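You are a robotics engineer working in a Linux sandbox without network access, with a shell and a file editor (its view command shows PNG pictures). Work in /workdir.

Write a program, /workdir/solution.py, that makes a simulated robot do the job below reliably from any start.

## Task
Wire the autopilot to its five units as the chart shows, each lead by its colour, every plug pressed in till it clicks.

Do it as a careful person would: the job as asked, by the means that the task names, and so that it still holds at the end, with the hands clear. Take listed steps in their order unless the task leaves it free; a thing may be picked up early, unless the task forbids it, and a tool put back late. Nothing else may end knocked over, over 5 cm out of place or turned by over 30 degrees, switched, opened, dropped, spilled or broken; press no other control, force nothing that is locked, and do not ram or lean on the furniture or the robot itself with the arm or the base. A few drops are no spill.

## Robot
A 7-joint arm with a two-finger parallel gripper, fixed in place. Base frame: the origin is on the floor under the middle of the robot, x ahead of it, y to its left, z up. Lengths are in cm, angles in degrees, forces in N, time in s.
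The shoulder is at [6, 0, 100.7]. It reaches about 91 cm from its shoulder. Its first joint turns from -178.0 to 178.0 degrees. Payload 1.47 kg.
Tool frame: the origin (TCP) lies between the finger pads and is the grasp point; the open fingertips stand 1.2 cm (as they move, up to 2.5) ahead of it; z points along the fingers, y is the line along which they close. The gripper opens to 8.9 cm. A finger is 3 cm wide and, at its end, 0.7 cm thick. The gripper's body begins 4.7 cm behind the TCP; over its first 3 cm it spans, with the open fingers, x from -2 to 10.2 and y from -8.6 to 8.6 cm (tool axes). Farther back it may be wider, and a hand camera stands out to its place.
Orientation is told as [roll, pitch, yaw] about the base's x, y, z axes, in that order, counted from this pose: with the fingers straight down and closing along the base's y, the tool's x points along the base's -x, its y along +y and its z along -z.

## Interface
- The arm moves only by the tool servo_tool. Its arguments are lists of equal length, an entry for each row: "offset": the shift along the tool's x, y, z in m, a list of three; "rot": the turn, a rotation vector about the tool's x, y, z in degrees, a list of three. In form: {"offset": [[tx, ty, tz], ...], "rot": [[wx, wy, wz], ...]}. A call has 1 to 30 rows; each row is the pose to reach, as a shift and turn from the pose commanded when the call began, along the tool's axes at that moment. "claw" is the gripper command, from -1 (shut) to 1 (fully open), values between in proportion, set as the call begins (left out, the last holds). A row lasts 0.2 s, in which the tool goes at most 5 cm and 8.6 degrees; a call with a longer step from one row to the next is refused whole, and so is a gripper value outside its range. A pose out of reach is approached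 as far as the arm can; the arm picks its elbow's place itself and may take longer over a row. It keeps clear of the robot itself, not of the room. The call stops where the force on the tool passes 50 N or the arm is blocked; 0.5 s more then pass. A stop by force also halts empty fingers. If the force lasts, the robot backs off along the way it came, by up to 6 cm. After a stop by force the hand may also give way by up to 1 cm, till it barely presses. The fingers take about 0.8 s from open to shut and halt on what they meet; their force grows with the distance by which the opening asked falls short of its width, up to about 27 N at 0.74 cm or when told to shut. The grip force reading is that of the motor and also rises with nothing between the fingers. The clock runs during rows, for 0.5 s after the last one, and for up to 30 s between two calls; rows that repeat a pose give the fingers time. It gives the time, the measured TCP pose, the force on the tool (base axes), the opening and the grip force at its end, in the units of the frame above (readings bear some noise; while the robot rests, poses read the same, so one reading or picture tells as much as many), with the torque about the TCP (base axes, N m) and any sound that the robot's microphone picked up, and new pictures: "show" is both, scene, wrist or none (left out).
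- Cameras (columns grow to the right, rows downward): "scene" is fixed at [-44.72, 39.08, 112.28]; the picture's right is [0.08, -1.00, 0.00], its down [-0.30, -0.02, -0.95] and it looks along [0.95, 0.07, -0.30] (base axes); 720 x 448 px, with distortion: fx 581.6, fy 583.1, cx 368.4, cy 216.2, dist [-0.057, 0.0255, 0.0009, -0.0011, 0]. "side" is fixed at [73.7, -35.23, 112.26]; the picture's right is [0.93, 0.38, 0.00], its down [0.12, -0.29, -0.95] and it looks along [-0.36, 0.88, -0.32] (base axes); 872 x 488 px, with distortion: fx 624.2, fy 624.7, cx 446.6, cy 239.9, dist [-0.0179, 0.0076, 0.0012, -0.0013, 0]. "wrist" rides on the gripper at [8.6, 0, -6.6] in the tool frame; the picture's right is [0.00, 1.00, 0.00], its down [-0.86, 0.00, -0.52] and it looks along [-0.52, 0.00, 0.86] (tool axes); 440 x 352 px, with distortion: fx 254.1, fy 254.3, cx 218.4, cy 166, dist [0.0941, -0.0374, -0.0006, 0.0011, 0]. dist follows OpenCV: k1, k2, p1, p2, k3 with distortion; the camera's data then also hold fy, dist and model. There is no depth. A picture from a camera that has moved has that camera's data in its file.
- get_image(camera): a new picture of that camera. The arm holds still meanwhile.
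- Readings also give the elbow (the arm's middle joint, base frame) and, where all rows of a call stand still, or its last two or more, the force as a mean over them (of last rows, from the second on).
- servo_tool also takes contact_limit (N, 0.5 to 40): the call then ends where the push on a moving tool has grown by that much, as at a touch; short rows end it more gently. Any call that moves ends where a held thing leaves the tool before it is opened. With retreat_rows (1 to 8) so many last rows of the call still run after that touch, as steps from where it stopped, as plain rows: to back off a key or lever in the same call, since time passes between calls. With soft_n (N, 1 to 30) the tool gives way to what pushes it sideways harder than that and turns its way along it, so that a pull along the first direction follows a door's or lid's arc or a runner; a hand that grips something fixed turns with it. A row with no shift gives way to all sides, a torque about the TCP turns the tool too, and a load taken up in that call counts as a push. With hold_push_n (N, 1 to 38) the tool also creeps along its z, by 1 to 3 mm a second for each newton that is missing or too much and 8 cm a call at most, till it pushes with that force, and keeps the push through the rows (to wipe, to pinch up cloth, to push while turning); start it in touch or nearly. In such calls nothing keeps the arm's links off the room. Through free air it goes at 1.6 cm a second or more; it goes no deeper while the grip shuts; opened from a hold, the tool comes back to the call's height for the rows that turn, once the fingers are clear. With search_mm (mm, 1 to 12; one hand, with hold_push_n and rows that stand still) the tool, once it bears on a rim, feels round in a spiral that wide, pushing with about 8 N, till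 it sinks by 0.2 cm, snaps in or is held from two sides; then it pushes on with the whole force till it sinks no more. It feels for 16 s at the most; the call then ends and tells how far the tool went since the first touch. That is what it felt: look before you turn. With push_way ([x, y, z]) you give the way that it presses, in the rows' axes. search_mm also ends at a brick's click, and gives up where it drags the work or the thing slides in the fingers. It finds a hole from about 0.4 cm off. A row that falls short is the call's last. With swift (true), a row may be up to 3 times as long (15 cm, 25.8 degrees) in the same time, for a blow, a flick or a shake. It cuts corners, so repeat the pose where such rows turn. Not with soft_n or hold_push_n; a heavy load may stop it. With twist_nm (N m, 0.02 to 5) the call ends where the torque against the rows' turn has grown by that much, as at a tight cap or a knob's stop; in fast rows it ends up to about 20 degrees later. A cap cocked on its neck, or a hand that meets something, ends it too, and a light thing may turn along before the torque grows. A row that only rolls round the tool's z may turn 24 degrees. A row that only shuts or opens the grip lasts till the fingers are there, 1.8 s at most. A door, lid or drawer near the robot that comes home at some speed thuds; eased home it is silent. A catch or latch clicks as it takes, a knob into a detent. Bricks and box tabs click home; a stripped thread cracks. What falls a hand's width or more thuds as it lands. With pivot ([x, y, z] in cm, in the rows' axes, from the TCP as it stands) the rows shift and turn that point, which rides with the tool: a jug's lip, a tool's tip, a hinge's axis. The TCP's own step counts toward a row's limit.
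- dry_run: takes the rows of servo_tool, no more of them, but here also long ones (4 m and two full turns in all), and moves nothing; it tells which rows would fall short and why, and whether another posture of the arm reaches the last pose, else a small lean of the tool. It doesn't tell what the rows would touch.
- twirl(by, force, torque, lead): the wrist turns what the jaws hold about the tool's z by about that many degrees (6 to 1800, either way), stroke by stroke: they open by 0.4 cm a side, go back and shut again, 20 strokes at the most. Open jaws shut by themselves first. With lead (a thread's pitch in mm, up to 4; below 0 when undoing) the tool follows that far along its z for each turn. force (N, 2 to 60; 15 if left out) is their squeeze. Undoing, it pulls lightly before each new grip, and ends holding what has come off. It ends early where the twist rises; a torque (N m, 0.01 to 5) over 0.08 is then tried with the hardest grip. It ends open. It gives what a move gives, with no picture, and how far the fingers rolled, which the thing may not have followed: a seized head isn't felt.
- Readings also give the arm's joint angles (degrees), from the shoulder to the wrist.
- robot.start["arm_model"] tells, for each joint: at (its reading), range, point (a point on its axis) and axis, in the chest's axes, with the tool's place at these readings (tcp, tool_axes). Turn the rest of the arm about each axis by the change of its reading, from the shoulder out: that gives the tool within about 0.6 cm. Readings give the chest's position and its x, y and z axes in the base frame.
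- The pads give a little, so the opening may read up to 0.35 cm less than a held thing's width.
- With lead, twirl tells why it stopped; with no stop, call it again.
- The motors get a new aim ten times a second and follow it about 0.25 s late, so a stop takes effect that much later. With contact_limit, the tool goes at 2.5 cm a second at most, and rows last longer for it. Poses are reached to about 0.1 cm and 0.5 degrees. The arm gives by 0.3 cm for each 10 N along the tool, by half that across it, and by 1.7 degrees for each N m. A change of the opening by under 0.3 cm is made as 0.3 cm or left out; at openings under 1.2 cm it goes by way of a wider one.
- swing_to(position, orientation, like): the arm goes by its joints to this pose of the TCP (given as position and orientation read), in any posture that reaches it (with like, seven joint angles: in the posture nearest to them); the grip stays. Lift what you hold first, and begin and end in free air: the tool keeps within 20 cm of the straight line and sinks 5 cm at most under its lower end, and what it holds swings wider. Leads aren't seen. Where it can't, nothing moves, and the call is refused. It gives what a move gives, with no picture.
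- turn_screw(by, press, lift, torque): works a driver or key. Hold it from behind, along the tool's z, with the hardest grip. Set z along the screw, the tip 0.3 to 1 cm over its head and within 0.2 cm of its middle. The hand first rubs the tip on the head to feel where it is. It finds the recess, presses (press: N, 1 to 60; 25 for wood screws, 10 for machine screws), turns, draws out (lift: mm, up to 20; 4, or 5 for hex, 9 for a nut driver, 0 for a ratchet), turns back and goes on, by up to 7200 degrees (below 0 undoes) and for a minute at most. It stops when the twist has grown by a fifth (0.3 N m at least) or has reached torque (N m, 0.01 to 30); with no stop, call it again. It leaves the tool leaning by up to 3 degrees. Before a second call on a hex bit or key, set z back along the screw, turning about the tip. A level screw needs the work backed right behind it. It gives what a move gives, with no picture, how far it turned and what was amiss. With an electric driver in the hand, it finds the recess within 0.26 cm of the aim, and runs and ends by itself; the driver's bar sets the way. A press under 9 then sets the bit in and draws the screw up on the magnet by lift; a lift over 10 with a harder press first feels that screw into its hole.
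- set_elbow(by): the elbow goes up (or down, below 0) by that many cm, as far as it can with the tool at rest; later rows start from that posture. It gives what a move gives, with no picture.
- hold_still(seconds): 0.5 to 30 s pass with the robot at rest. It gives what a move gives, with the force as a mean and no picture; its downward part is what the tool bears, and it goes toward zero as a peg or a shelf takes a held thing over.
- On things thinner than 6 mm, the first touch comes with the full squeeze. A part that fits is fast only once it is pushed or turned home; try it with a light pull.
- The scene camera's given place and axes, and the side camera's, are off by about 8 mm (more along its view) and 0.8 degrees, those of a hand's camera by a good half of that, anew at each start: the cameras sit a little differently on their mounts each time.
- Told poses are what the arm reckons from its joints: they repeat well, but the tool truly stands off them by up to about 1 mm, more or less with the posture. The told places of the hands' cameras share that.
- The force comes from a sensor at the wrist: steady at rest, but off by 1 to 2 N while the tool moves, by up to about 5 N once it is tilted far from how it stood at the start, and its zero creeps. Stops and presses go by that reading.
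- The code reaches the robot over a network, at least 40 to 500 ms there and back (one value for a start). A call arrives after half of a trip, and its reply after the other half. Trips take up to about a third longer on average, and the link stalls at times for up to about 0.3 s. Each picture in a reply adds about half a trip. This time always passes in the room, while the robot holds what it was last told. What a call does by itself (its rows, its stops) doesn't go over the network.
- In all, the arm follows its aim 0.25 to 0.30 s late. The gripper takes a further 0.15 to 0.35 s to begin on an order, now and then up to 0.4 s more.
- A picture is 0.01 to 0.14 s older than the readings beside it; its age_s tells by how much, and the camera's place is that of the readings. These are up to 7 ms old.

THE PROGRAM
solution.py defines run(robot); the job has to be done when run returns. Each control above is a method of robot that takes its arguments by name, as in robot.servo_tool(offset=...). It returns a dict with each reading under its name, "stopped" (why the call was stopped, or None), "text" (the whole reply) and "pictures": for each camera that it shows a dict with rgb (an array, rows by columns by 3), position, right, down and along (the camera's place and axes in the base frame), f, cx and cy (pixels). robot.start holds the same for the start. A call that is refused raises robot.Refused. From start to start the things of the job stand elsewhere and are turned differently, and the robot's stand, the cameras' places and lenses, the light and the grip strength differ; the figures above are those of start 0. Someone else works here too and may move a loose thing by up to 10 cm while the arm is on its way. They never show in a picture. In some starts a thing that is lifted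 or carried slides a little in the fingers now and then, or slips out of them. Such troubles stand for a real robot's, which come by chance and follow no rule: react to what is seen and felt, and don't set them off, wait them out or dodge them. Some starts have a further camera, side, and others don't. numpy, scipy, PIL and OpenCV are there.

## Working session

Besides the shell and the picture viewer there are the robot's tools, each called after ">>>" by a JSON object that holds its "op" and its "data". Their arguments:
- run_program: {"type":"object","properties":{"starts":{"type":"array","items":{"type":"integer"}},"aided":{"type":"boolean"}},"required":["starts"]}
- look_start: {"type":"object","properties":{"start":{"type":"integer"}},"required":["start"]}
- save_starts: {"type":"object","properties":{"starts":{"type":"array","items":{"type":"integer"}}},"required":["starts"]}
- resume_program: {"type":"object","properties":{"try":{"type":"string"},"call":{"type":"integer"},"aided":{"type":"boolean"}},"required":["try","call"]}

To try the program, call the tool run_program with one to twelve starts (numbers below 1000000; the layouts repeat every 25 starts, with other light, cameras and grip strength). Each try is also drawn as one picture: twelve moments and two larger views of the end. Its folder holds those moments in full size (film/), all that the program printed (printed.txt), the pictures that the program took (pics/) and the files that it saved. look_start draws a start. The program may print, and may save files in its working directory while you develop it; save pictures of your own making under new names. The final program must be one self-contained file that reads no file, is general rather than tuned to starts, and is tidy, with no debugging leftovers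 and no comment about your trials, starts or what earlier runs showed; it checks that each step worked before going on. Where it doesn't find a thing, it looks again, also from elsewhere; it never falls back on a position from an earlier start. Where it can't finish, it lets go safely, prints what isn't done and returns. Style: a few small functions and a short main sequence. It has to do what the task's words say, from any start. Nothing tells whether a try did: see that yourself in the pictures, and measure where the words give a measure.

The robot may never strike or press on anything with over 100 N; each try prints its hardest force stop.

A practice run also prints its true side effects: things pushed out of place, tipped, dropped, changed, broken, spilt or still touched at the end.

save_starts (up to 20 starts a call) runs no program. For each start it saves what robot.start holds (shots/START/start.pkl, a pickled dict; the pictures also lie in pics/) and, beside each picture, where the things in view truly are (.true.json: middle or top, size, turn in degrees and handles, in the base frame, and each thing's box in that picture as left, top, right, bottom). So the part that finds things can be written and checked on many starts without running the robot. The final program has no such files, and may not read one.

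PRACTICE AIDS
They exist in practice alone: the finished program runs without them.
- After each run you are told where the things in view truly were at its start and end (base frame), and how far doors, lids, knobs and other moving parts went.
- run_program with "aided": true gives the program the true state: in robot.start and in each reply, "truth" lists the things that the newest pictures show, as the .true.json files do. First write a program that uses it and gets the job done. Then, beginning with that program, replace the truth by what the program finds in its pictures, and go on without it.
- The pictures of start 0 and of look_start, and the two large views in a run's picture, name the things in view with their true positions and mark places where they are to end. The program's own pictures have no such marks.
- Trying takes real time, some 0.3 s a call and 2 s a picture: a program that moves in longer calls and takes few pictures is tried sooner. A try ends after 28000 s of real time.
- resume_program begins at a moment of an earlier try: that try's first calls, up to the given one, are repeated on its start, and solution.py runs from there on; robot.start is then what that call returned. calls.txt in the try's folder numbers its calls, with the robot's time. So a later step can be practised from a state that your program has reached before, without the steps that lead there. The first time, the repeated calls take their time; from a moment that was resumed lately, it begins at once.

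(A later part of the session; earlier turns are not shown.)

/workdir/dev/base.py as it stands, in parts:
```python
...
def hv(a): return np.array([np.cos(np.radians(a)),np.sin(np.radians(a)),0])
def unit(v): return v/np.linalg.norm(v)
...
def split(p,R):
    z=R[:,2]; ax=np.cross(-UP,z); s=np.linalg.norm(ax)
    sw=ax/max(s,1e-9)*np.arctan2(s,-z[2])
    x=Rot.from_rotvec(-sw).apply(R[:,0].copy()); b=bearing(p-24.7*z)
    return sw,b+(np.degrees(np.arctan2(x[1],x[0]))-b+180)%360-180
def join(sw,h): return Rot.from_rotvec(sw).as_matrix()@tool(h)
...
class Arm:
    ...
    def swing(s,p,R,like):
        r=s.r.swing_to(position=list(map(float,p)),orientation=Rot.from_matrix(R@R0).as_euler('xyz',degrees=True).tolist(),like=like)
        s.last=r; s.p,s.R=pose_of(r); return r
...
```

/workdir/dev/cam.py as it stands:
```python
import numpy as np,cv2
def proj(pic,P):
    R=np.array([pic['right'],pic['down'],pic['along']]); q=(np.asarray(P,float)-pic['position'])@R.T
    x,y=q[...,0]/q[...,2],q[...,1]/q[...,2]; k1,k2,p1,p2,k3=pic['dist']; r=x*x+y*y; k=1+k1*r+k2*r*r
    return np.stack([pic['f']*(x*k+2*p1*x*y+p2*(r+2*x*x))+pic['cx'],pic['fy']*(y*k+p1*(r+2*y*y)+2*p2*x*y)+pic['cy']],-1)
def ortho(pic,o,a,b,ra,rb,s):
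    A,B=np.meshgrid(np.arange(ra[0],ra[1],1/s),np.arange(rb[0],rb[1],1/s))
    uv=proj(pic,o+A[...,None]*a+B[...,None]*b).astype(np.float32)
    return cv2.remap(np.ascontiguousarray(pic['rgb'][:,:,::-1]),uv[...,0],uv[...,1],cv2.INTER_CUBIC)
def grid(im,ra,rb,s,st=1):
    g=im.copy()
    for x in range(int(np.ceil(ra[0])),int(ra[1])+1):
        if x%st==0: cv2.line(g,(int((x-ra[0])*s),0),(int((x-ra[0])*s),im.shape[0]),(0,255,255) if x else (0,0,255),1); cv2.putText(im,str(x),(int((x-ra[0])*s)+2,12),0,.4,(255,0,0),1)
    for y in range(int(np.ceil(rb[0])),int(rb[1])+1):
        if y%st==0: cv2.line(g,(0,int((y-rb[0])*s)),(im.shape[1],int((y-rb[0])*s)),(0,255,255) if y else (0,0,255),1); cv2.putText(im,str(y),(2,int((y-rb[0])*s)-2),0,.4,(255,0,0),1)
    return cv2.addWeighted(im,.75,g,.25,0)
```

>>> {"op": "run_program", "data": {"starts": [0,7,10,11], "aided": true}}

```text
start 0: the program ran to its end; ended at 37 s after 22 calls; force stops 0; side effects: none; picture: runs/005_start0/film.png
truly, at the start (base frame, cm): red lead middle [13.0, 65.5, 73.3]; red plug middle [18.3, 58.3, 73.6], turned -130.0 degrees; red plug middle [21.1, 61.6, 73.6], turned -130.0 degrees; blue lead middle [20.2, 69.3, 73.3]; blue plug middle [26.1, 62.6, 73.6], turned -124.0 degrees; blue plug middle [28.6, 66.2, 73.6], turned -124.0 degrees; yellow lead middle [23.9, 76.6, 73.3]; yellow plug middle [31.8, 72.0, 73.6], turned -106.0 degrees; yellow plug middle [33.0, 76.2, 73.6], turned -106.0 degrees; green lead middle [73.1, 28.7, 73.3]; green plug middle [65.1, 33.1, 73.6], turned 47.0 degrees; green plug middle [68.0, 36.4, 73.6], turned 47.0 degrees; white lead middle [65.2, 20.8, 73.3]; white plug middle [56.6, 24.0, 73.6], turned 56.0 degrees; white plug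 middle [59.1, 27.7, 73.6], turned 56.0 degrees
truly, at the end (base frame, cm): red lead middle [13.0, 65.5, 73.3]; red plug middle [18.3, 58.3, 73.6], turned -130.0 degrees; red plug middle [21.1, 61.6, 73.6], turned -130.0 degrees; blue lead middle [20.2, 69.3, 73.3]; blue plug middle [26.1, 62.6, 73.6], turned -124.0 degrees; blue plug middle [28.6, 66.2, 73.6], turned -124.0 degrees; yellow lead middle [23.9, 76.6, 73.3]; yellow plug middle [31.8, 72.0, 73.6], turned -106.0 degrees; yellow plug middle [33.0, 76.2, 73.6], turned -106.0 degrees; green lead middle [73.1, 28.7, 73.3]; green plug middle [65.1, 33.1, 73.6], turned 47.0 degrees; green plug middle [68.0, 36.4, 73.6], turned 47.0 degrees; white lead middle [65.2, 20.8, 73.3]; white plug middle [56.6, 24.0, 73.6], turned 56.0 degrees; white plug middle [59.1, 27.7, 73.6], turned 56.0 degrees; wiring chart middle [64.9, 59.4, 87.5], turned -40.0 degrees
clock: 2.8 | position: [39.97, 33.95, 102.75] | orientation: [-0.1, 19.8, -135.1] | wrist_force: [-0.1, 0.1, -0.2] | width: 8.87 | finger_force: 0.2 | joint angles: [44.6, -13.8, 0.3, 128.1, 0.3, 45.9, -0.2]
[42.48830414 44.01523209 75.5       ] 45.29231643676758 8.954923629760742 12.989933967590332
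over clock: 5.6 | position: [41.63, 43.1, 95.75] | orientation: [0.1, 15.4, -134.8] | wrist_force: [0.0, 0.0, 0.0] | width: 8.87 | finger_force: 0.0 | joint angles: [46.5, 7.3, 4.6, 114.7, -3.3, 42.7, 7.9]
ap clock: 8.1 | position: [40.19, 41.76, 82.8] | orientation: [0.2, 24.7, -134.4] | wrist_force: [0.1, 0.1, 0.0] | width: 8.87 | finger_force: 0.0 | joint angles: [49.9, 15.1, -0.5, 134.0, -15.1, 6.5, 18.5]
l60 clock: 12.2 | position: [33.58, 50.23, 83.19] | orientation: [9.9, 10.1, -74.8] | wrist_force: [-0.1, 0.1, -0.1] | width: 8.87 | finger_force: 0.0 | joint angles: [40.9, 23.0, 20.8, 117.1, -16.5, 28.1, -31.5]
l clock: 15.6 | position: [32.01, 49.03, 82.6] | orientation: [-0.1, 30.3, -134.7] | wrist_force: [-0.3, 1.2, 0.0] | width: 8.87 | finger_force: 0.0 | joint angles: [79.2, 18.7, -20.4, 131.2, -39.3, 2.4, 55.1]
leads l clock: 17.9 | position: [22.75, 58.62, 87.6] | orientation: [0.2, 24.8, -120.0] | wrist_force: [0.4, 0.1, -0.4] | width: 8.87 | finger_force: 0.0 | joint angles: [70.4, 19.8, 4.3, 116.1, -21.0, 21.3, 32.1]
l110 clock: 22.5 | position: [37.36, 48.37, 85.98] | orientation: [0.2, 0.1, -24.3] | wrist_force: [0.3, 0.0, 0.7] | width: 8.87 | finger_force: 0.2 | joint angles: [36.5, 28.6, 24.0, 99.4, -13.6, 54.8, -89.9]
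ap45 clock: 28.0 | position: [38.63, 40.06, 81.27] | orientation: [0.1, 45.0, -134.7] | wrist_force: [0.1, 0.0, -0.3] | width: 8.87 | finger_force: 0.1 | joint angles: [88.6, 27.0, -39.2, 148.6, -11.4, -35.7, 26.2]
r clock: 30.4 | position: [47.62, 33.54, 82.49] | orientation: [0.1, 29.7, -134.4] | wrist_force: [-0.1, 0.0, 0.3] | width: 8.87 | finger_force: 0.1 | joint angles: [2.5, 19.2, 28.2, 134.5, -50.5, 0.1, 32.1]
leads r clock: 32.6 | position: [57.18, 24.39, 87.73] | orientation: [-0.3, 24.9, -150.1] | wrist_force: [0.0, 0.4, 0.0] | width: 8.87 | finger_force: 0.1 | joint angles: [-22.1, 18.6, 46.3, 126.0, -29.4, 18.1, 15.9]
r70 clock: 36.0 | position: [46.6, 37.6, 83.17] | orientation: [-10.1, 10.2, 155.1] | wrist_force: [0.0, -0.1, 0.1] | width: 8.87 | finger_force: 0.0 | joint angles: [14.9, 21.8, 29.7, 119.8, -31.5, 31.2, 91.4]

start 7: the program ran to its end; ended at 36 s after 22 calls; force stops 0; side effects: none; picture: runs/005_start7/film.png
truly, at the start (base frame, cm): red lead middle [16.3, 44.9, 73.3]; red plug middle [22.5, 38.4, 73.6], turned -123.0 degrees; red plug middle [24.9, 42.1, 73.6], turned -123.0 degrees; blue lead middle [20.3, 56.1, 73.3]; blue plug middle [26.8, 49.9, 73.6], turned -119.0 degrees; blue plug middle [28.9, 53.7, 73.6], turned -119.0 degrees; yellow lead middle [33.6, 64.1, 73.3]; yellow plug middle [35.3, 55.0, 73.6], turned -155.0 degrees; yellow plug middle [39.3, 56.9, 73.6], turned -155.0 degrees; green lead middle [73.2, 3.1, 73.3]; green plug middle [66.4, 9.2, 73.6], turned 35.0 degrees; green plug middle [70.0, 11.7, 73.6], turned 35.0 degrees; white lead middle [64.7, -1.0, 73.3]; white plug middle [57.0, 4.0, 73.6], turned 43.0 degrees; white plug middle [60.2, 7.0, 73.6], turned 43.0 degrees
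truly, at the end (base frame, cm): red lead middle [16.3, 44.9, 73.3]; red plug middle [22.5, 38.4, 73.6], turned -123.0 degrees; red plug middle [24.9, 42.1, 73.6], turned -123.0 degrees; blue lead middle [20.3, 56.1, 73.3]; blue plug middle [26.8, 49.9, 73.6], turned -119.0 degrees; blue plug middle [28.9, 53.7, 73.6], turned -119.0 degrees; yellow lead middle [33.6, 64.1, 73.3]; yellow plug middle [35.3, 55.0, 73.6], turned -155.0 degrees; yellow plug middle [39.3, 56.9, 73.6], turned -155.0 degrees; green lead middle [73.2, 3.1, 73.3]; green plug middle [66.4, 9.2, 73.6], turned 35.0 degrees; green plug middle [70.0, 11.7, 73.6], turned 35.0 degrees; white lead middle [64.7, -1.0, 73.3]; white plug middle [57.0, 4.0, 73.6], turned 43.0 degrees; white plug middle [60.2, 7.0, 73.6], turned 43.0 degrees; wiring chart middle [64.2, 41.4, 87.5], turned -57.0 degrees
clock: 3.6 | position: [39.9, 33.93, 102.67] | orientation: [0.2, 20.0, -134.9] | wrist_force: [-0.1, 0.4, 0.0] | width: 8.88 | finger_force: 0.0 | joint angles: [43.8, -14.0, 1.2, 128.5, 0.2, 45.5, -0.1]
[46.26504517 27.25828934 75.5       ] 44.77507781982422 8.915946960449219 12.692447662353516
over clock: 5.6 | position: [45.44, 26.3, 95.71] | orientation: [-0.2, 15.0, -135.3] | wrist_force: [-0.2, 0.1, 0.1] | width: 8.88 | finger_force: 0.1 | joint angles: [39.5, -8.0, -6.7, 132.1, 3.6, 41.3, -14.4]
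ap clock: 7.8 | position: [43.98, 25.09, 82.82] | orientation: [-0.1, 25.0, -135.5] | wrist_force: [0.2, 0.0, -0.1] | width: 8.88 | finger_force: 0.1 | joint angles: [43.4, 3.3, -4.9, 148.8, 42.8, 4.2, -48.1]
l60 clock: 11.2 | position: [37.44, 33.54, 83.19] | orientation: [10.1, 10.0, -74.8] | wrist_force: [0.4, -0.2, 0.4] | width: 8.88 | finger_force: 0.1 | joint angles: [48.0, 4.0, -1.4, 142.3, 9.2, 20.1, -65.9]
l clock: 14.8 | position: [35.81, 32.41, 82.5] | orientation: [0.3, 29.7, -135.4] | wrist_force: [-0.1, 0.1, 0.1] | width: 8.88 | finger_force: 0.0 | joint angles: [76.0, 2.9, -22.0, 157.1, 23.8, -9.9, -14.7]
leads l clock: 17.7 | position: [26.56, 42.01, 87.87] | orientation: [-0.2, 25.2, -120.1] | wrist_force: [0.9, 0.0, 0.7] | width: 8.88 | finger_force: 0.1 | joint angles: [166.1, 20.2, -96.8, 144.6, 51.0, 18.8, -32.8]
l110 clock: 22.2 | position: [41.13, 31.48, 85.92] | orientation: [0.1, 0.2, -25.1] | wrist_force: [-0.2, -0.1, -0.1] | width: 8.88 | finger_force: 0.0 | joint angles: [100.7, 17.4, -61.2, 124.9, 20.8, 48.4, -128.3]
ap45 clock: 27.4 | position: [42.41, 23.3, 81.32] | orientation: [0.3, 45.2, -135.4] | wrist_force: [-0.3, 0.1, 0.5] | width: 8.88 | finger_force: 0.0 | joint angles: [91.6, 5.2, -57.7, 148.2, 146.9, 19.1, -152.7]
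r clock: 29.5 | position: [51.36, 16.86, 82.48] | orientation: [-0.2, 29.9, -135.1] | wrist_force: [0.2, 0.2, 0.7] | width: 8.88 | finger_force: 0.0 | joint angles: [77.7, 15.1, -56.3, 138.6, 82.2, 22.4, -95.1]
leads r clock: 31.7 | position: [60.8, 7.5, 87.75] | orientation: [-0.2, 24.9, -150.4] | wrist_force: [0.4, 0.2, 0.0] | width: 8.88 | finger_force: 0.0 | joint angles: [68.6, 25.9, -65.8, 123.5, 62.6, 36.1, -69.3]
r70 clock: 34.9 | position: [50.24, 20.73, 83.18] | orientation: [-10.0, 10.5, 154.6] | wrist_force: [0.6, -0.3, 0.0] | width: 8.88 | finger_force: 0.0 | joint angles: [102.8, 39.3, -78.1, 131.6, 62.1, 40.0, 7.5]

start 10: the program ran to its end; ended at 30 s after 22 calls; force stops 0; side effects: none; picture: runs/005_start10/film.png
truly, at the start (base frame, cm): red lead middle [8.2, 49.1, 73.3]; red plug middle [13.4, 41.7, 73.6], turned -131.0 degrees; red plug middle [16.3, 45.0, 73.6], turned -131.0 degrees; blue lead middle [13.7, 54.5, 73.3]; blue plug middle [19.7, 47.8, 73.6], turned -123.0 degrees; blue plug middle [22.1, 51.5, 73.6], turned -123.0 degrees; yellow lead middle [35.3, 64.3, 73.3]; yellow plug middle [36.1, 55.1, 73.6], turned -161.0 degrees; yellow plug middle [40.3, 56.5, 73.6], turned -161.0 degrees; green lead middle [60.5, 7.0, 73.6]; green plug middle [56.2, 15.2, 73.6], turned 15.0 degrees; green plug middle [60.5, 16.1, 73.6], turned 14.0 degrees; white lead middle [58.3, 6.7, 73.3]; white plug middle [49.2, 6.2, 73.6], turned 77.0 degrees; white plug middle [49.9, 10.8, 73.6], turned 78.0 degrees; wiring chart middle [60.6, 37.8, 87.5], turned -52.0 degrees
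truly, at the end (base frame, cm): red lead middle [8.2, 49.1, 73.3]; red plug middle [13.4, 41.7, 73.6], turned -131.0 degrees; red plug middle [16.3, 45.0, 73.6], turned -131.0 degrees; blue lead middle [13.7, 54.5, 73.3]; blue plug middle [19.7, 47.8, 73.6], turned -123.0 degrees; blue plug middle [22.1, 51.5, 73.6], turned -123.0 degrees; yellow lead middle [35.3, 64.3, 73.3]; yellow plug middle [36.1, 55.1, 73.6], turned -161.0 degrees; yellow plug middle [40.3, 56.5, 73.6], turned -161.0 degrees; green lead middle [60.5, 7.0, 73.6]; green plug middle [56.2, 15.2, 73.6], turned 15.0 degrees; green plug middle [60.5, 16.1, 73.6], turned 14.0 degrees; white lead middle [58.3, 6.7, 73.3]; white plug middle [49.2, 6.2, 73.6], turned 77.0 degrees; white plug middle [49.9, 10.8, 73.6], turned 78.0 degrees; wiring chart middle [60.6, 37.8, 87.5], turned -52.0 degrees
joint angles: [44.9, -20.9, 2.2, 144.1, 0.5, 41.7, 1.9]
ap clock: 6.2 | position: [32.68, 28.74, 82.72] | orientation: [0.0, 24.8, -135.2] | wrist_force: [0.1, -0.2, -0.6] | width: 8.88 | finger_force: 0.2 | joint angles: [39.4, -7.4, 7.5, 164.3, -3.9, -1.7, 6.0]
l60 clock: 9.2 | position: [26.09, 37.38, 83.28] | orientation: [10.1, 10.1, -74.9] | wrist_force: [0.0, -0.2, 0.0] | width: 8.88 | finger_force: 0.1 | joint angles: [56.2, -2.1, 5.6, 149.9, -1.0, 18.0, -41.5]
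l clock: 12.2 | position: [24.58, 36.06, 82.49] | orientation: [-0.2, 30.1, -135.4] | wrist_force: [-0.2, -0.4, -0.2] | width: 8.88 | finger_force: 0.1 | joint angles: [30.1, -3.1, 24.8, 153.0, -88.5, 3.8, 98.0]
leads l clock: 13.9 | position: [15.07, 45.68, 87.74] | orientation: [0.3, 24.9, -119.9] | wrist_force: [-0.3, -0.4, 0.2] | width: 8.88 | finger_force: 0.2 | joint angles: [53.0, -4.2, 25.8, 146.4, -24.9, 15.2, 42.0]
l110 clock: 18.0 | position: [29.92, 35.36, 85.98] | orientation: [0.2, 0.1, -25.1] | wrist_force: [0.0, 0.2, 0.5] | width: 8.88 | finger_force: 0.0 | joint angles: [51.5, 0.8, 4.3, 135.2, 0.1, 43.7, -99.1]
!! clock: 22.6 | position: [30.89, 28.43, 81.95] | orientation: [12.7, 36.0, -113.9] | wrist_force: [0.0, -0.1, -0.1] | width: 8.88 | finger_force: 0.0 | joint angles: [9.2, 0.4, 45.2, 173.5, 11.2, -31.8, -19.2] | stops so far: 1 | stopped in row 18: the arm was blocked (arm near the robot's body); the commanded pose is now the measured one
ap45 clock: 22.6 | position: [30.89, 28.43, 81.95] | orientation: [12.7, 36.0, -113.9] | wrist_force: [0.0, -0.1, -0.1] | width: 8.88 | finger_force: 0.0 | joint angles: [9.2, 0.4, 45.2, 173.5, 11.2, -31.8, -19.2] | stops so far: 1 | stopped in row 18: the arm was blocked (arm near the robot's body); the commanded pose is now the measured one
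r clock: 24.4 | position: [40.04, 20.45, 82.48] | orientation: [0.0, 30.1, -135.1] | wrist_force: [-0.2, -0.1, -0.4] | width: 8.88 | finger_force: 0.0 | joint angles: [-5.0, 2.1, 14.8, 154.4, -84.1, -16.3, 52.4] | stops so far: 1
leads r clock: 26.2 | position: [49.52, 11.4, 87.76] | orientation: [0.0, 25.0, -150.1] | wrist_force: [-0.5, 0.4, 0.3] | width: 8.88 | finger_force: 0.1 | joint angles: [12.9, 10.5, -7.7, 119.7, -155.9, -29.0, 136.7] | stops so far: 1
r70 clock: 29.7 | position: [38.96, 24.46, 83.17] | orientation: [-9.8, 9.9, 154.9] | wrist_force: [-0.1, -0.1, -0.3] | width: 8.88 | finger_force: 0.0 | joint angles: [100.9, 64.9, -92.9, 128.6, -100.9, -67.4, 175.2] | stops so far: 1

start 11: the program ran to its end; ended at 29 s after 22 calls; force stops 0; side effects: none; picture: runs/005_start11/film.png
truly, at the start (base frame, cm): red lead middle [14.0, 55.8, 73.3]; red plug middle [20.4, 49.4, 73.6], turned -121.0 degrees; red plug middle [22.7, 53.2, 73.6], turned -121.0 degrees; blue lead middle [21.6, 64.1, 73.3]; blue plug middle [26.0, 56.2, 73.6], turned -136.0 degrees; blue plug middle [29.2, 59.2, 73.6], turned -136.0 degrees; yellow lead middle [28.4, 63.5, 73.3]; yellow plug middle [34.9, 56.7, 73.6], turned -107.0 degrees; yellow plug middle [36.2, 60.9, 73.6], turned -107.0 degrees; green lead middle [77.3, 19.5, 73.3]; green plug middle [72.8, 27.6, 73.6], turned 15.0 degrees; green plug middle [77.1, 28.7, 73.6], turned 15.0 degrees; white lead middle [63.2, 6.1, 73.3]; white plug middle [58.6, 14.1, 73.6], turned 17.0 degrees; white plug middle [62.8, 15.3, 73.6], turned 17.0 degrees; wiring chart middle [59.1, 57.4, 87.5], turned -51.0 degrees
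truly, at the end (base frame, cm): red lead middle [14.0, 55.8, 73.3]; red plug middle [20.4, 49.4, 73.6], turned -121.0 degrees; red plug middle [22.7, 53.2, 73.6], turned -121.0 degrees; blue lead middle [21.6, 64.1, 73.3]; blue plug middle [26.0, 56.2, 73.6], turned -136.0 degrees; blue plug middle [29.2, 59.2, 73.6], turned -136.0 degrees; yellow lead middle [28.4, 63.5, 73.3]; yellow plug middle [34.9, 56.7, 73.6], turned -107.0 degrees; yellow plug middle [36.2, 60.9, 73.6], turned -107.0 degrees; green lead middle [77.3, 19.5, 73.3]; green plug middle [72.8, 27.6, 73.6], turned 15.0 degrees; green plug middle [77.1, 28.7, 73.6], turned 15.0 degrees; white lead middle [63.2, 6.1, 73.3]; white plug middle [58.6, 14.1, 73.6], turned 17.0 degrees; white plug middle [62.8, 15.3, 73.6], turned 17.0 degrees; wiring chart middle [59.1, 57.4, 87.5], turned -51.0 degrees
clock: 3.1 | position: [39.97, 33.9, 102.67] | orientation: [0.0, 19.9, -135.1] | wrist_force: [0.7, 0.4, -0.2] | width: 8.88 | finger_force: 0.0 | joint angles: [43.0, -13.9, 1.8, 128.4, 0.6, 45.6, -0.4]
[46.03158569 33.93586349 75.5       ] 44.85539627075195 9.12868881225586 13.024068832397461
over clock: 4.5 | position: [45.18, 33.08, 95.79] | orientation: [0.1, 15.1, -134.8] | wrist_force: [0.2, 0.2, -0.2] | width: 8.88 | finger_force: 0.1 | joint angles: [40.8, -1.1, -1.0, 124.5, 2.0, 41.5, -6.7]
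ap clock: 6.2 | position: [43.74, 31.71, 82.74] | orientation: [-0.3, 25.0, -135.4] | wrist_force: [0.2, 0.1, -0.2] | width: 8.88 | finger_force: 0.1 | joint angles: [36.6, 8.6, 5.3, 144.0, 16.0, 2.6, -18.8]
l60 clock: 9.1 | position: [37.17, 40.29, 83.23] | orientation: [10.1, 9.6, -75.0] | wrist_force: [0.3, 0.1, 0.1] | width: 8.88 | finger_force: 0.1 | joint angles: [39.8, 12.0, 12.0, 131.9, -2.1, 22.6, -51.0]
l clock: 12.0 | position: [35.58, 39.06, 82.45] | orientation: [-0.3, 30.0, -135.5] | wrist_force: [0.1, 0.3, -0.2] | width: 8.88 | finger_force: 0.2 | joint angles: [83.1, 10.9, -33.7, 147.0, -25.3, -6.7, 32.8]
leads l clock: 13.7 | position: [26.36, 48.63, 87.78] | orientation: [0.1, 24.9, -120.2] | wrist_force: [0.6, 0.7, 0.2] | width: 8.88 | finger_force: 0.2 | joint angles: [82.5, 6.3, -15.1, 135.8, -7.8, 13.5, 15.2]
l110 clock: 17.7 | position: [40.9, 38.29, 85.96] | orientation: [0.4, 0.1, -25.0] | wrist_force: [0.2, 0.1, 0.2] | width: 8.88 | finger_force: 0.1 | joint angles: [56.4, 16.4, -9.3, 115.0, 3.7, 48.5, -110.1]
ap45 clock: 22.7 | position: [42.18, 30.02, 81.35] | orientation: [0.2, 44.9, -135.1] | wrist_force: [0.4, 0.2, -0.1] | width: 8.88 | finger_force: 0.1 | joint angles: [-20.8, 37.3, 66.5, 155.5, 29.6, -45.2, -49.7]
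r clock: 24.3 | position: [51.15, 23.46, 82.48] | orientation: [-0.3, 29.9, -135.1] | wrist_force: [0.3, 0.1, -0.2] | width: 8.88 | finger_force: 0.0 | joint angles: [-10.7, 14.8, 41.1, 141.0, 36.6, -1.0, -54.7]
leads r clock: 25.9 | position: [60.49, 14.23, 87.78] | orientation: [0.4, 25.0, -150.0] | wrist_force: [0.1, 0.6, 0.0] | width: 8.88 | finger_force: 0.0 | joint angles: [1.5, 12.4, 12.8, 127.3, 13.4, 16.9, -28.5]
r70 clock: 28.6 | position: [50.14, 27.45, 83.31] | orientation: [-10.2, 10.0, 154.7] | wrist_force: [0.0, 0.1, 0.2] | width: 8.88 | finger_force: 0.0 | joint angles: [33.6, 13.2, -1.3, 129.6, -6.5, 23.4, 62.4]
```

```bash
cd /workdir; python3 - <<'E'
import sys;sys.path.insert(0,'dev')
from cam import *
from base import *
import pickle
ims=[]
for s,C,u in ((0,(42.49,44.015),45.3),(7,(46.27,27.26),44.8)):
    L=pickle.load(open(f'runs/005_start{s}/log.pkl','rb'))
    l=L[1];ra=(-22,22);rb=(-11,9);sc=36
    im=ortho(l['pic'],np.array([*C,75.8]),hv(u-90),-hv(u),ra,rb,sc)
    ims.append(grid(im,ra,rb,sc))
cv2.imwrite('dev/v.png',np.vstack(ims))
E
```

```text
(no output)
```

View /workdir/dev/v.png

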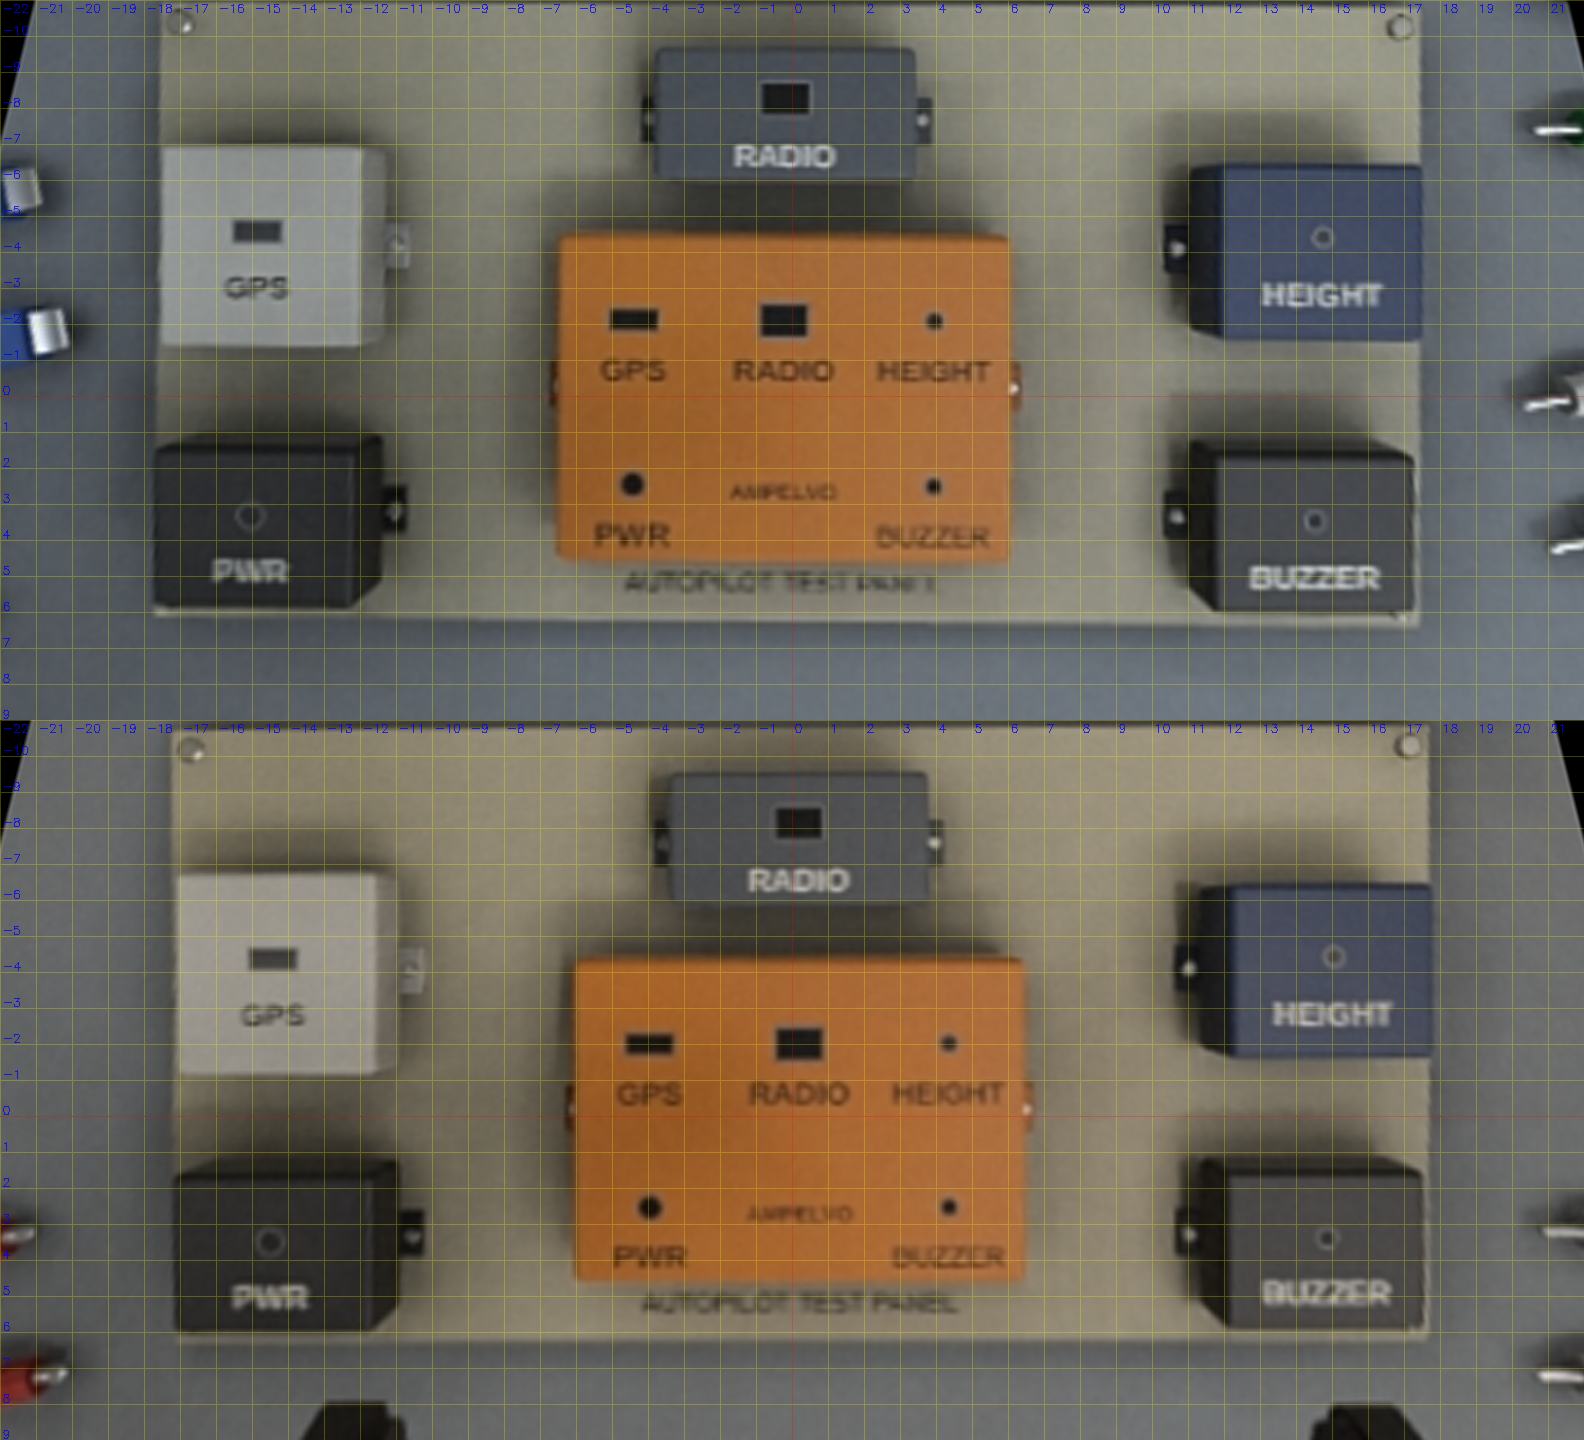

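```bash
cd /workdir; cat > dev/ba1.py <<'E'
import sys;sys.path.insert(0,'dev')
from cam import *
from base import *
from scipy.optimize import least_squares
import pickle
S={'aG':(-4.2,2.1,1.3,.55),'aR':(0,2.1,1.25,.85),'aH':(4.2,2.1,.42,0),'aP':(-4.2,-2.5,.62,0),'aB':(4.2,-2.5,.42,0),
 'uG':(-14.7,4.4,1.3,.55),'uR':(0,8.2,1.25,.85),'uH':(14.8,4.4,.42,0),'uP':(-14.7,-3.4,.62,0),'uB':(14.7,-3.4,.42,0)}
def fixed(l,x):
    pic=dict(l['pic']); A=np.array([pic['right'],pic['down'],pic['along']]).T
    pic['position']=pic['position']+A@x[:3]; B=A@Rot.from_rotvec(x[3:6],degrees=True).as_matrix()
    pic['right'],pic['down'],pic['along']=B.T; return pic
def find(pic,P,X,Y,w,h,rng,s=40):
    hw=w/2+.35; hh=(h or w)/2+.35
    n=int(round(rng*s)); a=int(hw*s); b=int(hh*s)
    im=ortho(pic,P,X,Y,(-(a+n)/s,(a+n+.5)/s),(-(b+n)/s,(b+n+.5)/s),s).astype(np.float32)
    gx,gy=np.meshgrid(np.arange(-a,a+1)/s,np.arange(-b,b+1)/s)
    d=np.maximum(abs(gx)-w/2,abs(gy)-h/2) if h else np.hypot(gx,gy)-w/2
    sig=.55*np.linalg.norm(P-pic['position'])/pic['f']
    from scipy.special import ndtr
    B=np.stack([np.ones(d.size),ndtr(-d/sig).ravel(),ndtr((.07-d)/sig).ravel()],1); Q=np.linalg.qr(B)[0]
    ex=0;tot=0
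    for c in range(3):
        ch=np.ascontiguousarray(im[...,c]); ch=ch-ch.mean()
        r=[cv2.matchTemplate(ch,Q[:,k].reshape(d.shape).astype(np.float32),cv2.TM_CCORR) for k in range(3)]
        ex=ex+r[1]**2+r[2]**2; tot=tot+cv2.matchTemplate(ch*ch,np.ones(d.shape,np.float32),cv2.TM_CCORR)-r[0]**2
    sc=ex/(tot+d.size*3*4); j,i=np.unravel_index(np.argmax(sc),sc.shape)
    if not(0<i<2*n and 0<j<2*n): return None,0
    sub=lambda a,b,c:.5*(a-c)/(a-2*b+c)
    return P+X*(i-n+sub(*sc[j,i-1:i+2]))/s+Y*(j-n+sub(*sc[j-1:j+2,i]))/s,sc[j,i]
for s,C,u in ((0,(42.49,44.015),45.3),(7,(46.27,27.26),44.8),(11,(46.03,33.94),44.85),(10,None,45)):
    L=pickle.load(open(f'runs/005_start{s}/log.pkl','rb'))
    if C is None: C=(L[1]['p']+np.array([.85,.86,0]))[:2]
    X,Y=hv(u-90),hv(u); names=list(S); P=np.array([np.array([*C,75.8])+X*S[k][0]+Y*S[k][1] for k in names]); x=np.zeros(6)
    for rng in (1.0,.5,.3):
        obs=[]
        for i,l in enumerate(L[1:],1):
            pic=fixed(l,x)
            for j,k in enumerate(names):
                uv=proj(pic,P[j])
                if not(15<uv[0]<425 and 15<uv[1]<337) or np.linalg.norm(P[j]-pic['position'])>36: continue
                q,sc=find(pic,P[j],X,Y,*S[k][2:],rng)
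                if sc>.6: obs.append((i,j,proj(pic,q),sc))
        def res(v):
            pics={i:fixed(L[i],v[:6]) for i in range(len(L))}; Q=v[6:].reshape(-1,3)
            return np.concatenate([proj(pics[i],Q[j])-uv for i,j,uv,_ in obs])
        o=least_squares(res,np.r_[x,P.ravel()],loss='soft_l1',f_scale=.7); x=o.x[:6];P=o.x[6:].reshape(-1,3)
        print(s,len(obs),'rms',np.sqrt(np.mean(o.fun**2)).round(2),'med',np.median(abs(o.fun)).round(2),x.round(2),np.round(np.percentile([o[3] for o in obs],[5,50]),2))
    X=unit((P[7]+P[9]-P[5]-P[8])*[1,1,0]);Y=np.cross(UP,X); c=P[[0,2,3,4]].mean(0)
    print('yaw',np.degrees(np.arctan2(Y[1],Y[0])).round(2),c.round(2)); print(' '.join(f'{k}:{(p-c)@X:.2f},{(p-c)@Y:.2f},{p[2]:.2f}' for k,p in zip(names,P)))
    r=o.fun.reshape(-1,2); print('per view',[(i,r[[o[0]==i for o in obs]].mean(0).round(1).tolist()) for i in sorted({o[0] for o in obs})])
E
python3 dev/ba1.py; python3 - <<'E'
import pickle,numpy as np
L=pickle.load(open('/workdir/runs/005_start0/log.pkl','rb'))
np.set_printoptions(precision=3,suppress=True)
for l in L:
    p=l['pic'];print(l['R'].T@(p['position']-l['p']),l['R'].T@p['along'],l['R'].T@p['right'])
E
```

```text
0 52 rms 0.17 med 0.11 [-0.42 -0.06 -0.56  0.35 -0.35 -0.13] [0.85 0.96]
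0 60 rms 0.17 med 0.12 [-0.42 -0.07 -0.57  0.33 -0.35 -0.13] [0.84 0.96]
0 60 rms 0.17 med 0.12 [-0.42 -0.07 -0.57  0.33 -0.35 -0.12] [0.83 0.96]
yaw 45.0 [42.01 44.75 76.18]
aG:-4.20,2.30,76.16 aR:-0.00,2.30,76.18 aH:4.20,2.30,76.19 aP:-4.19,-2.30,76.17 aB:4.20,-2.30,76.19 uG:-15.00,4.71,75.76 uR:-0.01,8.50,76.17 uH:14.99,4.71,76.18 uP:-15.00,-3.30,75.97 uB:15.00,-3.30,75.78
per view [(1, [-0.1, -0.1]), (2, [0.0, -0.4]), (3, [-0.2, 0.2]), (4, [0.2, -0.1]), (5, [-0.0, 0.0]), (6, [-0.0, -0.0]), (7, [-0.2, 0.0]), (8, [0.3, 0.1]), (9, [0.2, 0.0]), (10, [-0.0, 0.2])]
7 52 rms 0.16 med 0.1 [-0.62  0.4  -0.56 -0.12 -0.13 -0.07] [0.88 0.96]
7 60 rms 0.16 med 0.11 [-0.62  0.41 -0.56 -0.11 -0.13 -0.07] [0.85 0.96]
7 60 rms 0.16 med 0.11 [-0.62  0.41 -0.56 -0.1  -0.13 -0.07] [0.85 0.96]
yaw 44.95 [45.49 27.16 76.15]
aG:-4.21,2.30,76.15 aR:0.00,2.30,76.14 aH:4.21,2.31,76.13 aP:-4.20,-2.31,76.16 aB:4.20,-2.30,76.15 uG:-14.99,4.69,75.80 uR:0.00,8.51,76.14 uH:15.02,4.71,76.16 uP:-14.99,-3.30,75.99 uB:15.03,-3.32,75.72
per view [(1, [0.0, 0.1]), (2, [0.1, 0.3]), (3, [-0.0, -0.1]), (4, [0.1, -0.1]), (5, [-0.1, 0.1]), (6, [0.0, -0.1]), (7, [0.2, -0.0]), (8, [-0.2, 0.0]), (9, [0.4, 0.4]), (10, [-0.2, -0.0])]
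11 61 rms 0.2 med 0.15 [-0.45  0.26 -0.35  0.17 -0.14  0.18] [0.79 0.96]
11 61 rms 0.2 med 0.15 [-0.45  0.26 -0.35  0.17 -0.14  0.18] [0.78 0.96]
11 61 rms 0.2 med 0.16 [-0.45  0.26 -0.35  0.17 -0.14  0.18] [0.78 0.96]
yaw 44.95 [45.53 34.11 76.24]
aG:-4.19,2.30,76.23 aR:0.01,2.30,76.23 aH:4.19,2.30,76.23 aP:-4.19,-2.30,76.25 aB:4.19,-2.30,76.24 uG:-14.99,4.71,75.80 uR:0.01,8.49,76.22 uH:14.98,4.70,76.23 uP:-14.99,-3.30,76.01 uB:14.97,-3.29,75.85
per view [(1, [0.1, -0.1]), (2, [-0.1, -0.2]), (3, [-0.1, 0.3]), (4, [-0.3, -0.1]), (5, [-0.1, 0.1]), (6, [0.2, 0.2]), (7, [0.1, 0.1]), (8, [-0.3, -0.0]), (9, [-0.2, -0.1]), (10, [0.4, -0.1])]
10 61 rms 0.2 med 0.16 [ 0.04  0.19 -0.96  0.07  0.15 -0.49] [0.72 0.96]
10 62 rms 0.21 med 0.15 [ 0.04  0.19 -0.95  0.08  0.14 -0.49] [0.72 0.96]
10 62 rms 0.21 med 0.16 [ 0.04  0.19 -0.95  0.08  0.14 -0.49] [0.73 0.96]
yaw 45.09 [34.81 30.64 76.22]
aG:-4.20,2.30,76.22 aR:-0.00,2.30,76.22 aH:4.19,2.30,76.21 aP:-4.19,-2.30,76.23 aB:4.20,-2.30,76.22 uG:-14.97,4.70,75.79 uR:-0.01,8.49,76.22 uH:14.99,4.70,76.20 uP:-14.96,-3.29,76.10 uB:15.00,-3.30,75.81
per view [(1, [0.1, -0.1]), (2, [0.2, -0.1]), (3, [-0.0, -0.2]), (4, [0.0, 0.2]), (5, [-0.1, -0.1]), (6, [-0.1, -0.2]), (7, [0.1, -0.1]), (8, [0.0, 0.2]), (9, [0.1, 0.2]), (10, [-0.3, 0.2])]
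[ 8.628 -0.001 -6.619] [-0.518  0.001  0.856] [0.002 1.    0.   ]
[ 8.589  0.041 -6.606] [-0.517  0.001  0.856] [ 0.001  1.    -0.001]
[ 8.544  0.082 -6.681] [-0.518  0.001  0.855] [ 0.001  1.    -0.   ]
[ 8.605  0.014 -6.649] [-0.518 -0.001  0.856] [0.001 1.    0.001]
[ 8.605  0.067 -6.542] [-0.52   0.002  0.854] [ 0.002  1.    -0.001]
[ 8.553  0.016 -6.656] [-0.517 -0.001  0.856] [0.001 1.    0.002]
[ 8.563 -0.042 -6.575] [-0.518 -0.004  0.855] [-0.001  1.     0.004]
[ 8.623  0.033 -6.623] [-0.517  0.001  0.856] [ 0.002  1.    -0.   ]
[ 8.656  0.049 -6.598] [-0.519 -0.     0.855] [-0.  1.  0.]
[ 8.623  0.093 -6.615] [-0.517  0.003  0.856] [ 0.001  1.    -0.003]
[ 8.672  0.078 -6.603] [-0.518  0.001  0.856] [ 0.002  1.    -0.001]
```

```bash
cd /workdir; cat > dev/kin.py <<'E'
LO=np.array([-175,-116,-175,-3,-175,-95,-175.]); HI=np.array([175,118,175,181,175,178,175.])
def rz(a):
    c,s=np.cos(a),np.sin(a); o=np.zeros_like(c)
    return np.stack([c,-s,o,s,c,o,o,o,o+1],-1).reshape(np.shape(a)+(3,3))
def ry(a):
    c,s=np.cos(a),np.sin(a); o=np.zeros_like(c)
    return np.stack([c,o,s,o,o+1,o,-s,o,c],-1).reshape(np.shape(a)+(3,3))
UPPER=np.array([5.25,0,29.3]); FORE=np.array([-7.75,0,34.25]); HAND=np.array([-7.6,0,24.7])
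def fk(q):
    q=np.radians(np.asarray(q,float)).T
    A=rz(q[0])@ry(q[1])@rz(q[2]); E=SH+A@UPPER; B=A@ry(q[3]); W=E+B@FORE; C=B@rz(q[4])@ry(q[5])
    return W+C@HAND,C@rz(q[6]+np.pi),E,W
def ik(p,R,step=3.):
    q7=np.radians(np.arange(-171,171.1,step)); C=R@rz(-q7-np.pi); W=p-C@HAND-SH; d=np.linalg.norm(W,axis=1)
    a,b=np.linalg.norm(UPPER),np.linalg.norm(FORE); c=(d*d-a*a-b*b)/(2*a*b); k=abs(c)<1
    q7,C,W,d=q7[k],C[k],W[k],d[k]; q4=np.arccos(c[k])+np.arctan2(UPPER[0],UPPER[2])-np.arctan2(FORE[0],FORE[2])
    w0=(UPPER+ry(q4)@FORE)/d[:,None]; f0=ry(q4)[:,:,2]; n0=np.cross([0,1.,0],w0); w=W/d[:,None]
    a6=C[:,:,1]; aw=(a6*w).sum(1); e1=a6-aw[:,None]*w; m=np.linalg.norm(e1,axis=1)+1e-9; e1/=m[:,None]
    cs=-(f0*w0).sum(1)*aw/((f0*n0).sum(1)*m); k=abs(cs)<1; out=[]
    for sg in (1,-1):
        n=cs[k,None]*e1[k]+sg*np.sqrt(1-cs[k,None]**2)*np.cross(w[k],e1[k])
        A=np.stack([n,np.cross(w[k],n),w[k]],-1)@np.stack([n0[k],np.cross(w0[k],n0[k]),w0[k]],-2)
        D=np.swapaxes(A@ry(q4[k]),1,2)@C[k]
        q5=np.arctan2(-D[:,0,1],D[:,1,1]); q6=np.arctan2(-D[:,2,0],D[:,2,2])
        for s2 in (1,-1):
            out.append(np.stack([np.arctan2(s2*A[:,1,2],s2*A[:,0,2]),s2*np.arccos(np.clip(A[:,2,2],-1,1)),np.arctan2(s2*A[:,2,1],-s2*A[:,2,0]),q4[k],q5,q6,q7[k]],1))
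    Q=np.degrees(np.concatenate(out))
    return Q[((Q>LO+4)&(Q<HI-4)).all(1)]
E
python3 - <<'E'
exec(open('dev/base.py').read()); exec(open('dev/kin.py').read())
import json,glob
np.set_printoptions(precision=1,suppress=True,linewidth=200)
L=pickle.load(open('runs/005_start7/log.pkl','rb'))
for l in L[::3]:
    p,R,E,W=fk(l['q']); Q=ik(l['p'],l['R']); 
    print((p-l['p']).round(2),np.degrees(Rot.from_matrix(R.T@l['R']).magnitude()).round(2),len(Q),abs(fk(Q)[0]-l['p']).max(),abs(fk(Q)[1]-l['R']).max())
def good(Q):
    if not len(Q): return Q
    p,R,E,W=fk(Q); return Q[(E[:,2]>97)&(Q[:,3]<165)&(Q[:,3]>32)&(W[:,2]>83)]
for s in range(25):
    T={}
    for f in glob.glob(f'shots/{s}/pics/*.true.json'):
        for t in json.load(open(f))['things']:
            if 'plug' in t['name']: T[(t['name'],tuple(t['centre']))]=t
    o={}
    for (n,c),t in sorted(T.items()):
        d=hv(t['yaw']+90); best=None
        for al in range(60,-61,-5):
            z=-UP*np.cos(np.radians(al))+d*np.sin(np.radians(al)); x=d*np.cos(np.radians(al))+UP*np.sin(np.radians(al))
            if al<0: x=-x
            R=np.array([x,np.cross(z,x),z]).T
            if len(good(ik(np.array(c)+UP*2.2-d,R))): best=al;break
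        o.setdefault(n[:3],[]).append((round(np.hypot(c[0]-6,c[1])),best))
    print(s,' '.join(f"{k}:{v[0][0]}/{v[0][1]},{v[1][0]}/{v[1][1]}" for k,v in o.items()))
E
```

```text
[ 0.  0. -0.] 0.07 115 1.446995980813881e-07 2.787692604533376e-09
[-0. -0. -0.] 0.09 128 6.494440043525174e-07 1.2973349783340637e-08
[ 0.  -0.1 -0. ] 0.1 115 2.8402018870110624e-07 6.053168624762378e-09
[ 0. -0.  0.] 0.09 122 2.948993937934574e-07 5.076988218721823e-09
0 blu:66/35,70/15 gre:68/25,72/0 red:60/45,63/35 whi:56/55,60/45 yel:76/None,81/None
1 blu:57/55,61/40 gre:56/55,60/45 red:51/60,55/60 whi:47/60,51/60 yel:65/25,69/10
2 blu:51/60,54/60 gre:58/60,62/55 red:43/60,46/60 whi:51/55,54/50 yel:63/30,67/20
3 blu:50/60,54/60 gre:55/55,59/45 red:46/60,50/60 whi:48/60,50/55 yel:60/60,63/55
4 blu:54/60,57/55 gre:61/25,64/20 red:44/60,48/60 whi:52/60,55/50 yel:64/25,68/10
5 blu:46/60,49/60 gre:55/40,58/35 red:35/60,38/60 whi:47/60,50/60 yel:44/60,47/60
6 blu:60/50,64/35 gre:65/35,70/15 red:52/60,55/60 whi:51/60,54/55 yel:70/0,73/-10
7 blu:54/60,58/60 gre:61/45,65/30 red:42/60,46/60 whi:51/60,55/55 yel:62/30,66/20
8 blu:56/60,60/45 gre:57/60,61/60 red:49/60,52/55 whi:51/60,54/50 yel:67/15,71/5
9 blu:55/60,59/55 gre:54/60,58/60 red:51/60,54/55 whi:46/60,50/60 yel:62/40,66/25
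10 blu:50/60,54/60 gre:52/60,57/60 red:42/60,46/60 whi:44/60,45/60 yel:63/25,66/15
11 blu:60/50,64/35 gre:72/35,77/None red:51/60,56/60 whi:54/60,59/60 yel:64/60,68/60
12 blu:51/60,55/60 gre:53/60,57/60 red:43/60,47/60 whi:45/60,49/60 yel:58/60,62/45
13 blu:42/60,46/60 gre:53/50,56/40 red:33/60,37/60 whi:44/60,48/60 yel:51/60,55/60
14 blu:50/60,53/60 gre:54/50,57/40 red:40/60,43/60 whi:45/60,48/60 yel:60/40,64/30
15 blu:56/60,61/50 gre:69/10,73/-10 red:48/60,51/60 whi:56/60,60/60 yel:71/10,75/None
16 blu:51/60,55/60 gre:65/15,68/10 red:42/60,46/60 whi:56/45,60/35 yel:64/60,68/60
17 blu:51/60,55/60 gre:65/15,67/10 red:44/60,48/60 whi:52/60,56/50 yel:60/60,64/60
18 blu:51/60,55/60 gre:63/40,67/25 red:47/60,51/60 whi:57/60,61/50 yel:63/25,66/15
19 blu:56/60,60/60 gre:68/5,70/0 red:50/60,54/60 whi:62/25,64/20 yel:69/60,74/40
20 blu:59/50,63/40 gre:64/20,68/10 red:52/60,56/50 whi:53/60,57/60 yel:69/25,73/-10
21 blu:47/60,51/60 gre:59/35,62/25 red:38/60,42/60 whi:53/45,55/40 yel:61/60,65/55
22 blu:55/60,59/60 gre:69/5,72/-5 red:44/60,49/60 whi:63/25,66/15 yel:66/30,70/10
23 blu:41/60,45/60 gre:56/35,58/30 red:32/60,36/60 whi:51/55,54/45 yel:54/55,57/45
24 blu:44/60,48/60 gre:53/60,57/60 red:37/60,40/60 whi:47/60,48/60 yel:55/50,58/45
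```

```bash
cd /workdir; cat > dev/e4.py <<'E'
np.set_printoptions(precision=2,suppress=True,linewidth=200)
def run(robot):
    a=Arm(robot)
    for q in ([45,-10,0,115,0,60,0],[46,-10,0,116,0,60,0],[50,-5,0,116,0,55,10],[30,0,20,120,-30,45,40],[30,10,20,130,-60,20,80],[30,15,20,135,-90,-20,100],[30,15,20,135,-90,-20,-100]):
        p,R,_,_=fk(q); t=a.last['clock']
        try: r=a.swing(p,R,q)
        except robot.Refused as e: print('REF',e); continue
        print(p,round(r['clock']-t,1),np.array(r['joint angles'])-q,a.p-p,[l for l in r['text'].split('\n') if not l.startswith(('chest','elbow','joint','moment','clock','pos','ori','wrist','width','finger'))])
    r=robot.hold_still(seconds=.5); print(r['position'],list(r.keys()))
    r=robot.get_image(camera='wrist'); print(list(r.keys()))
    r=robot.dry_run(offset=[[0,0,.02],[0,0,.9]],rot=[[0,0,0],[0,0,0]]); print(r['text'],list(r.keys()))
E
cat dev/base.py dev/kin.py dev/e4.py > solution.py
```

```text
(no output)
```

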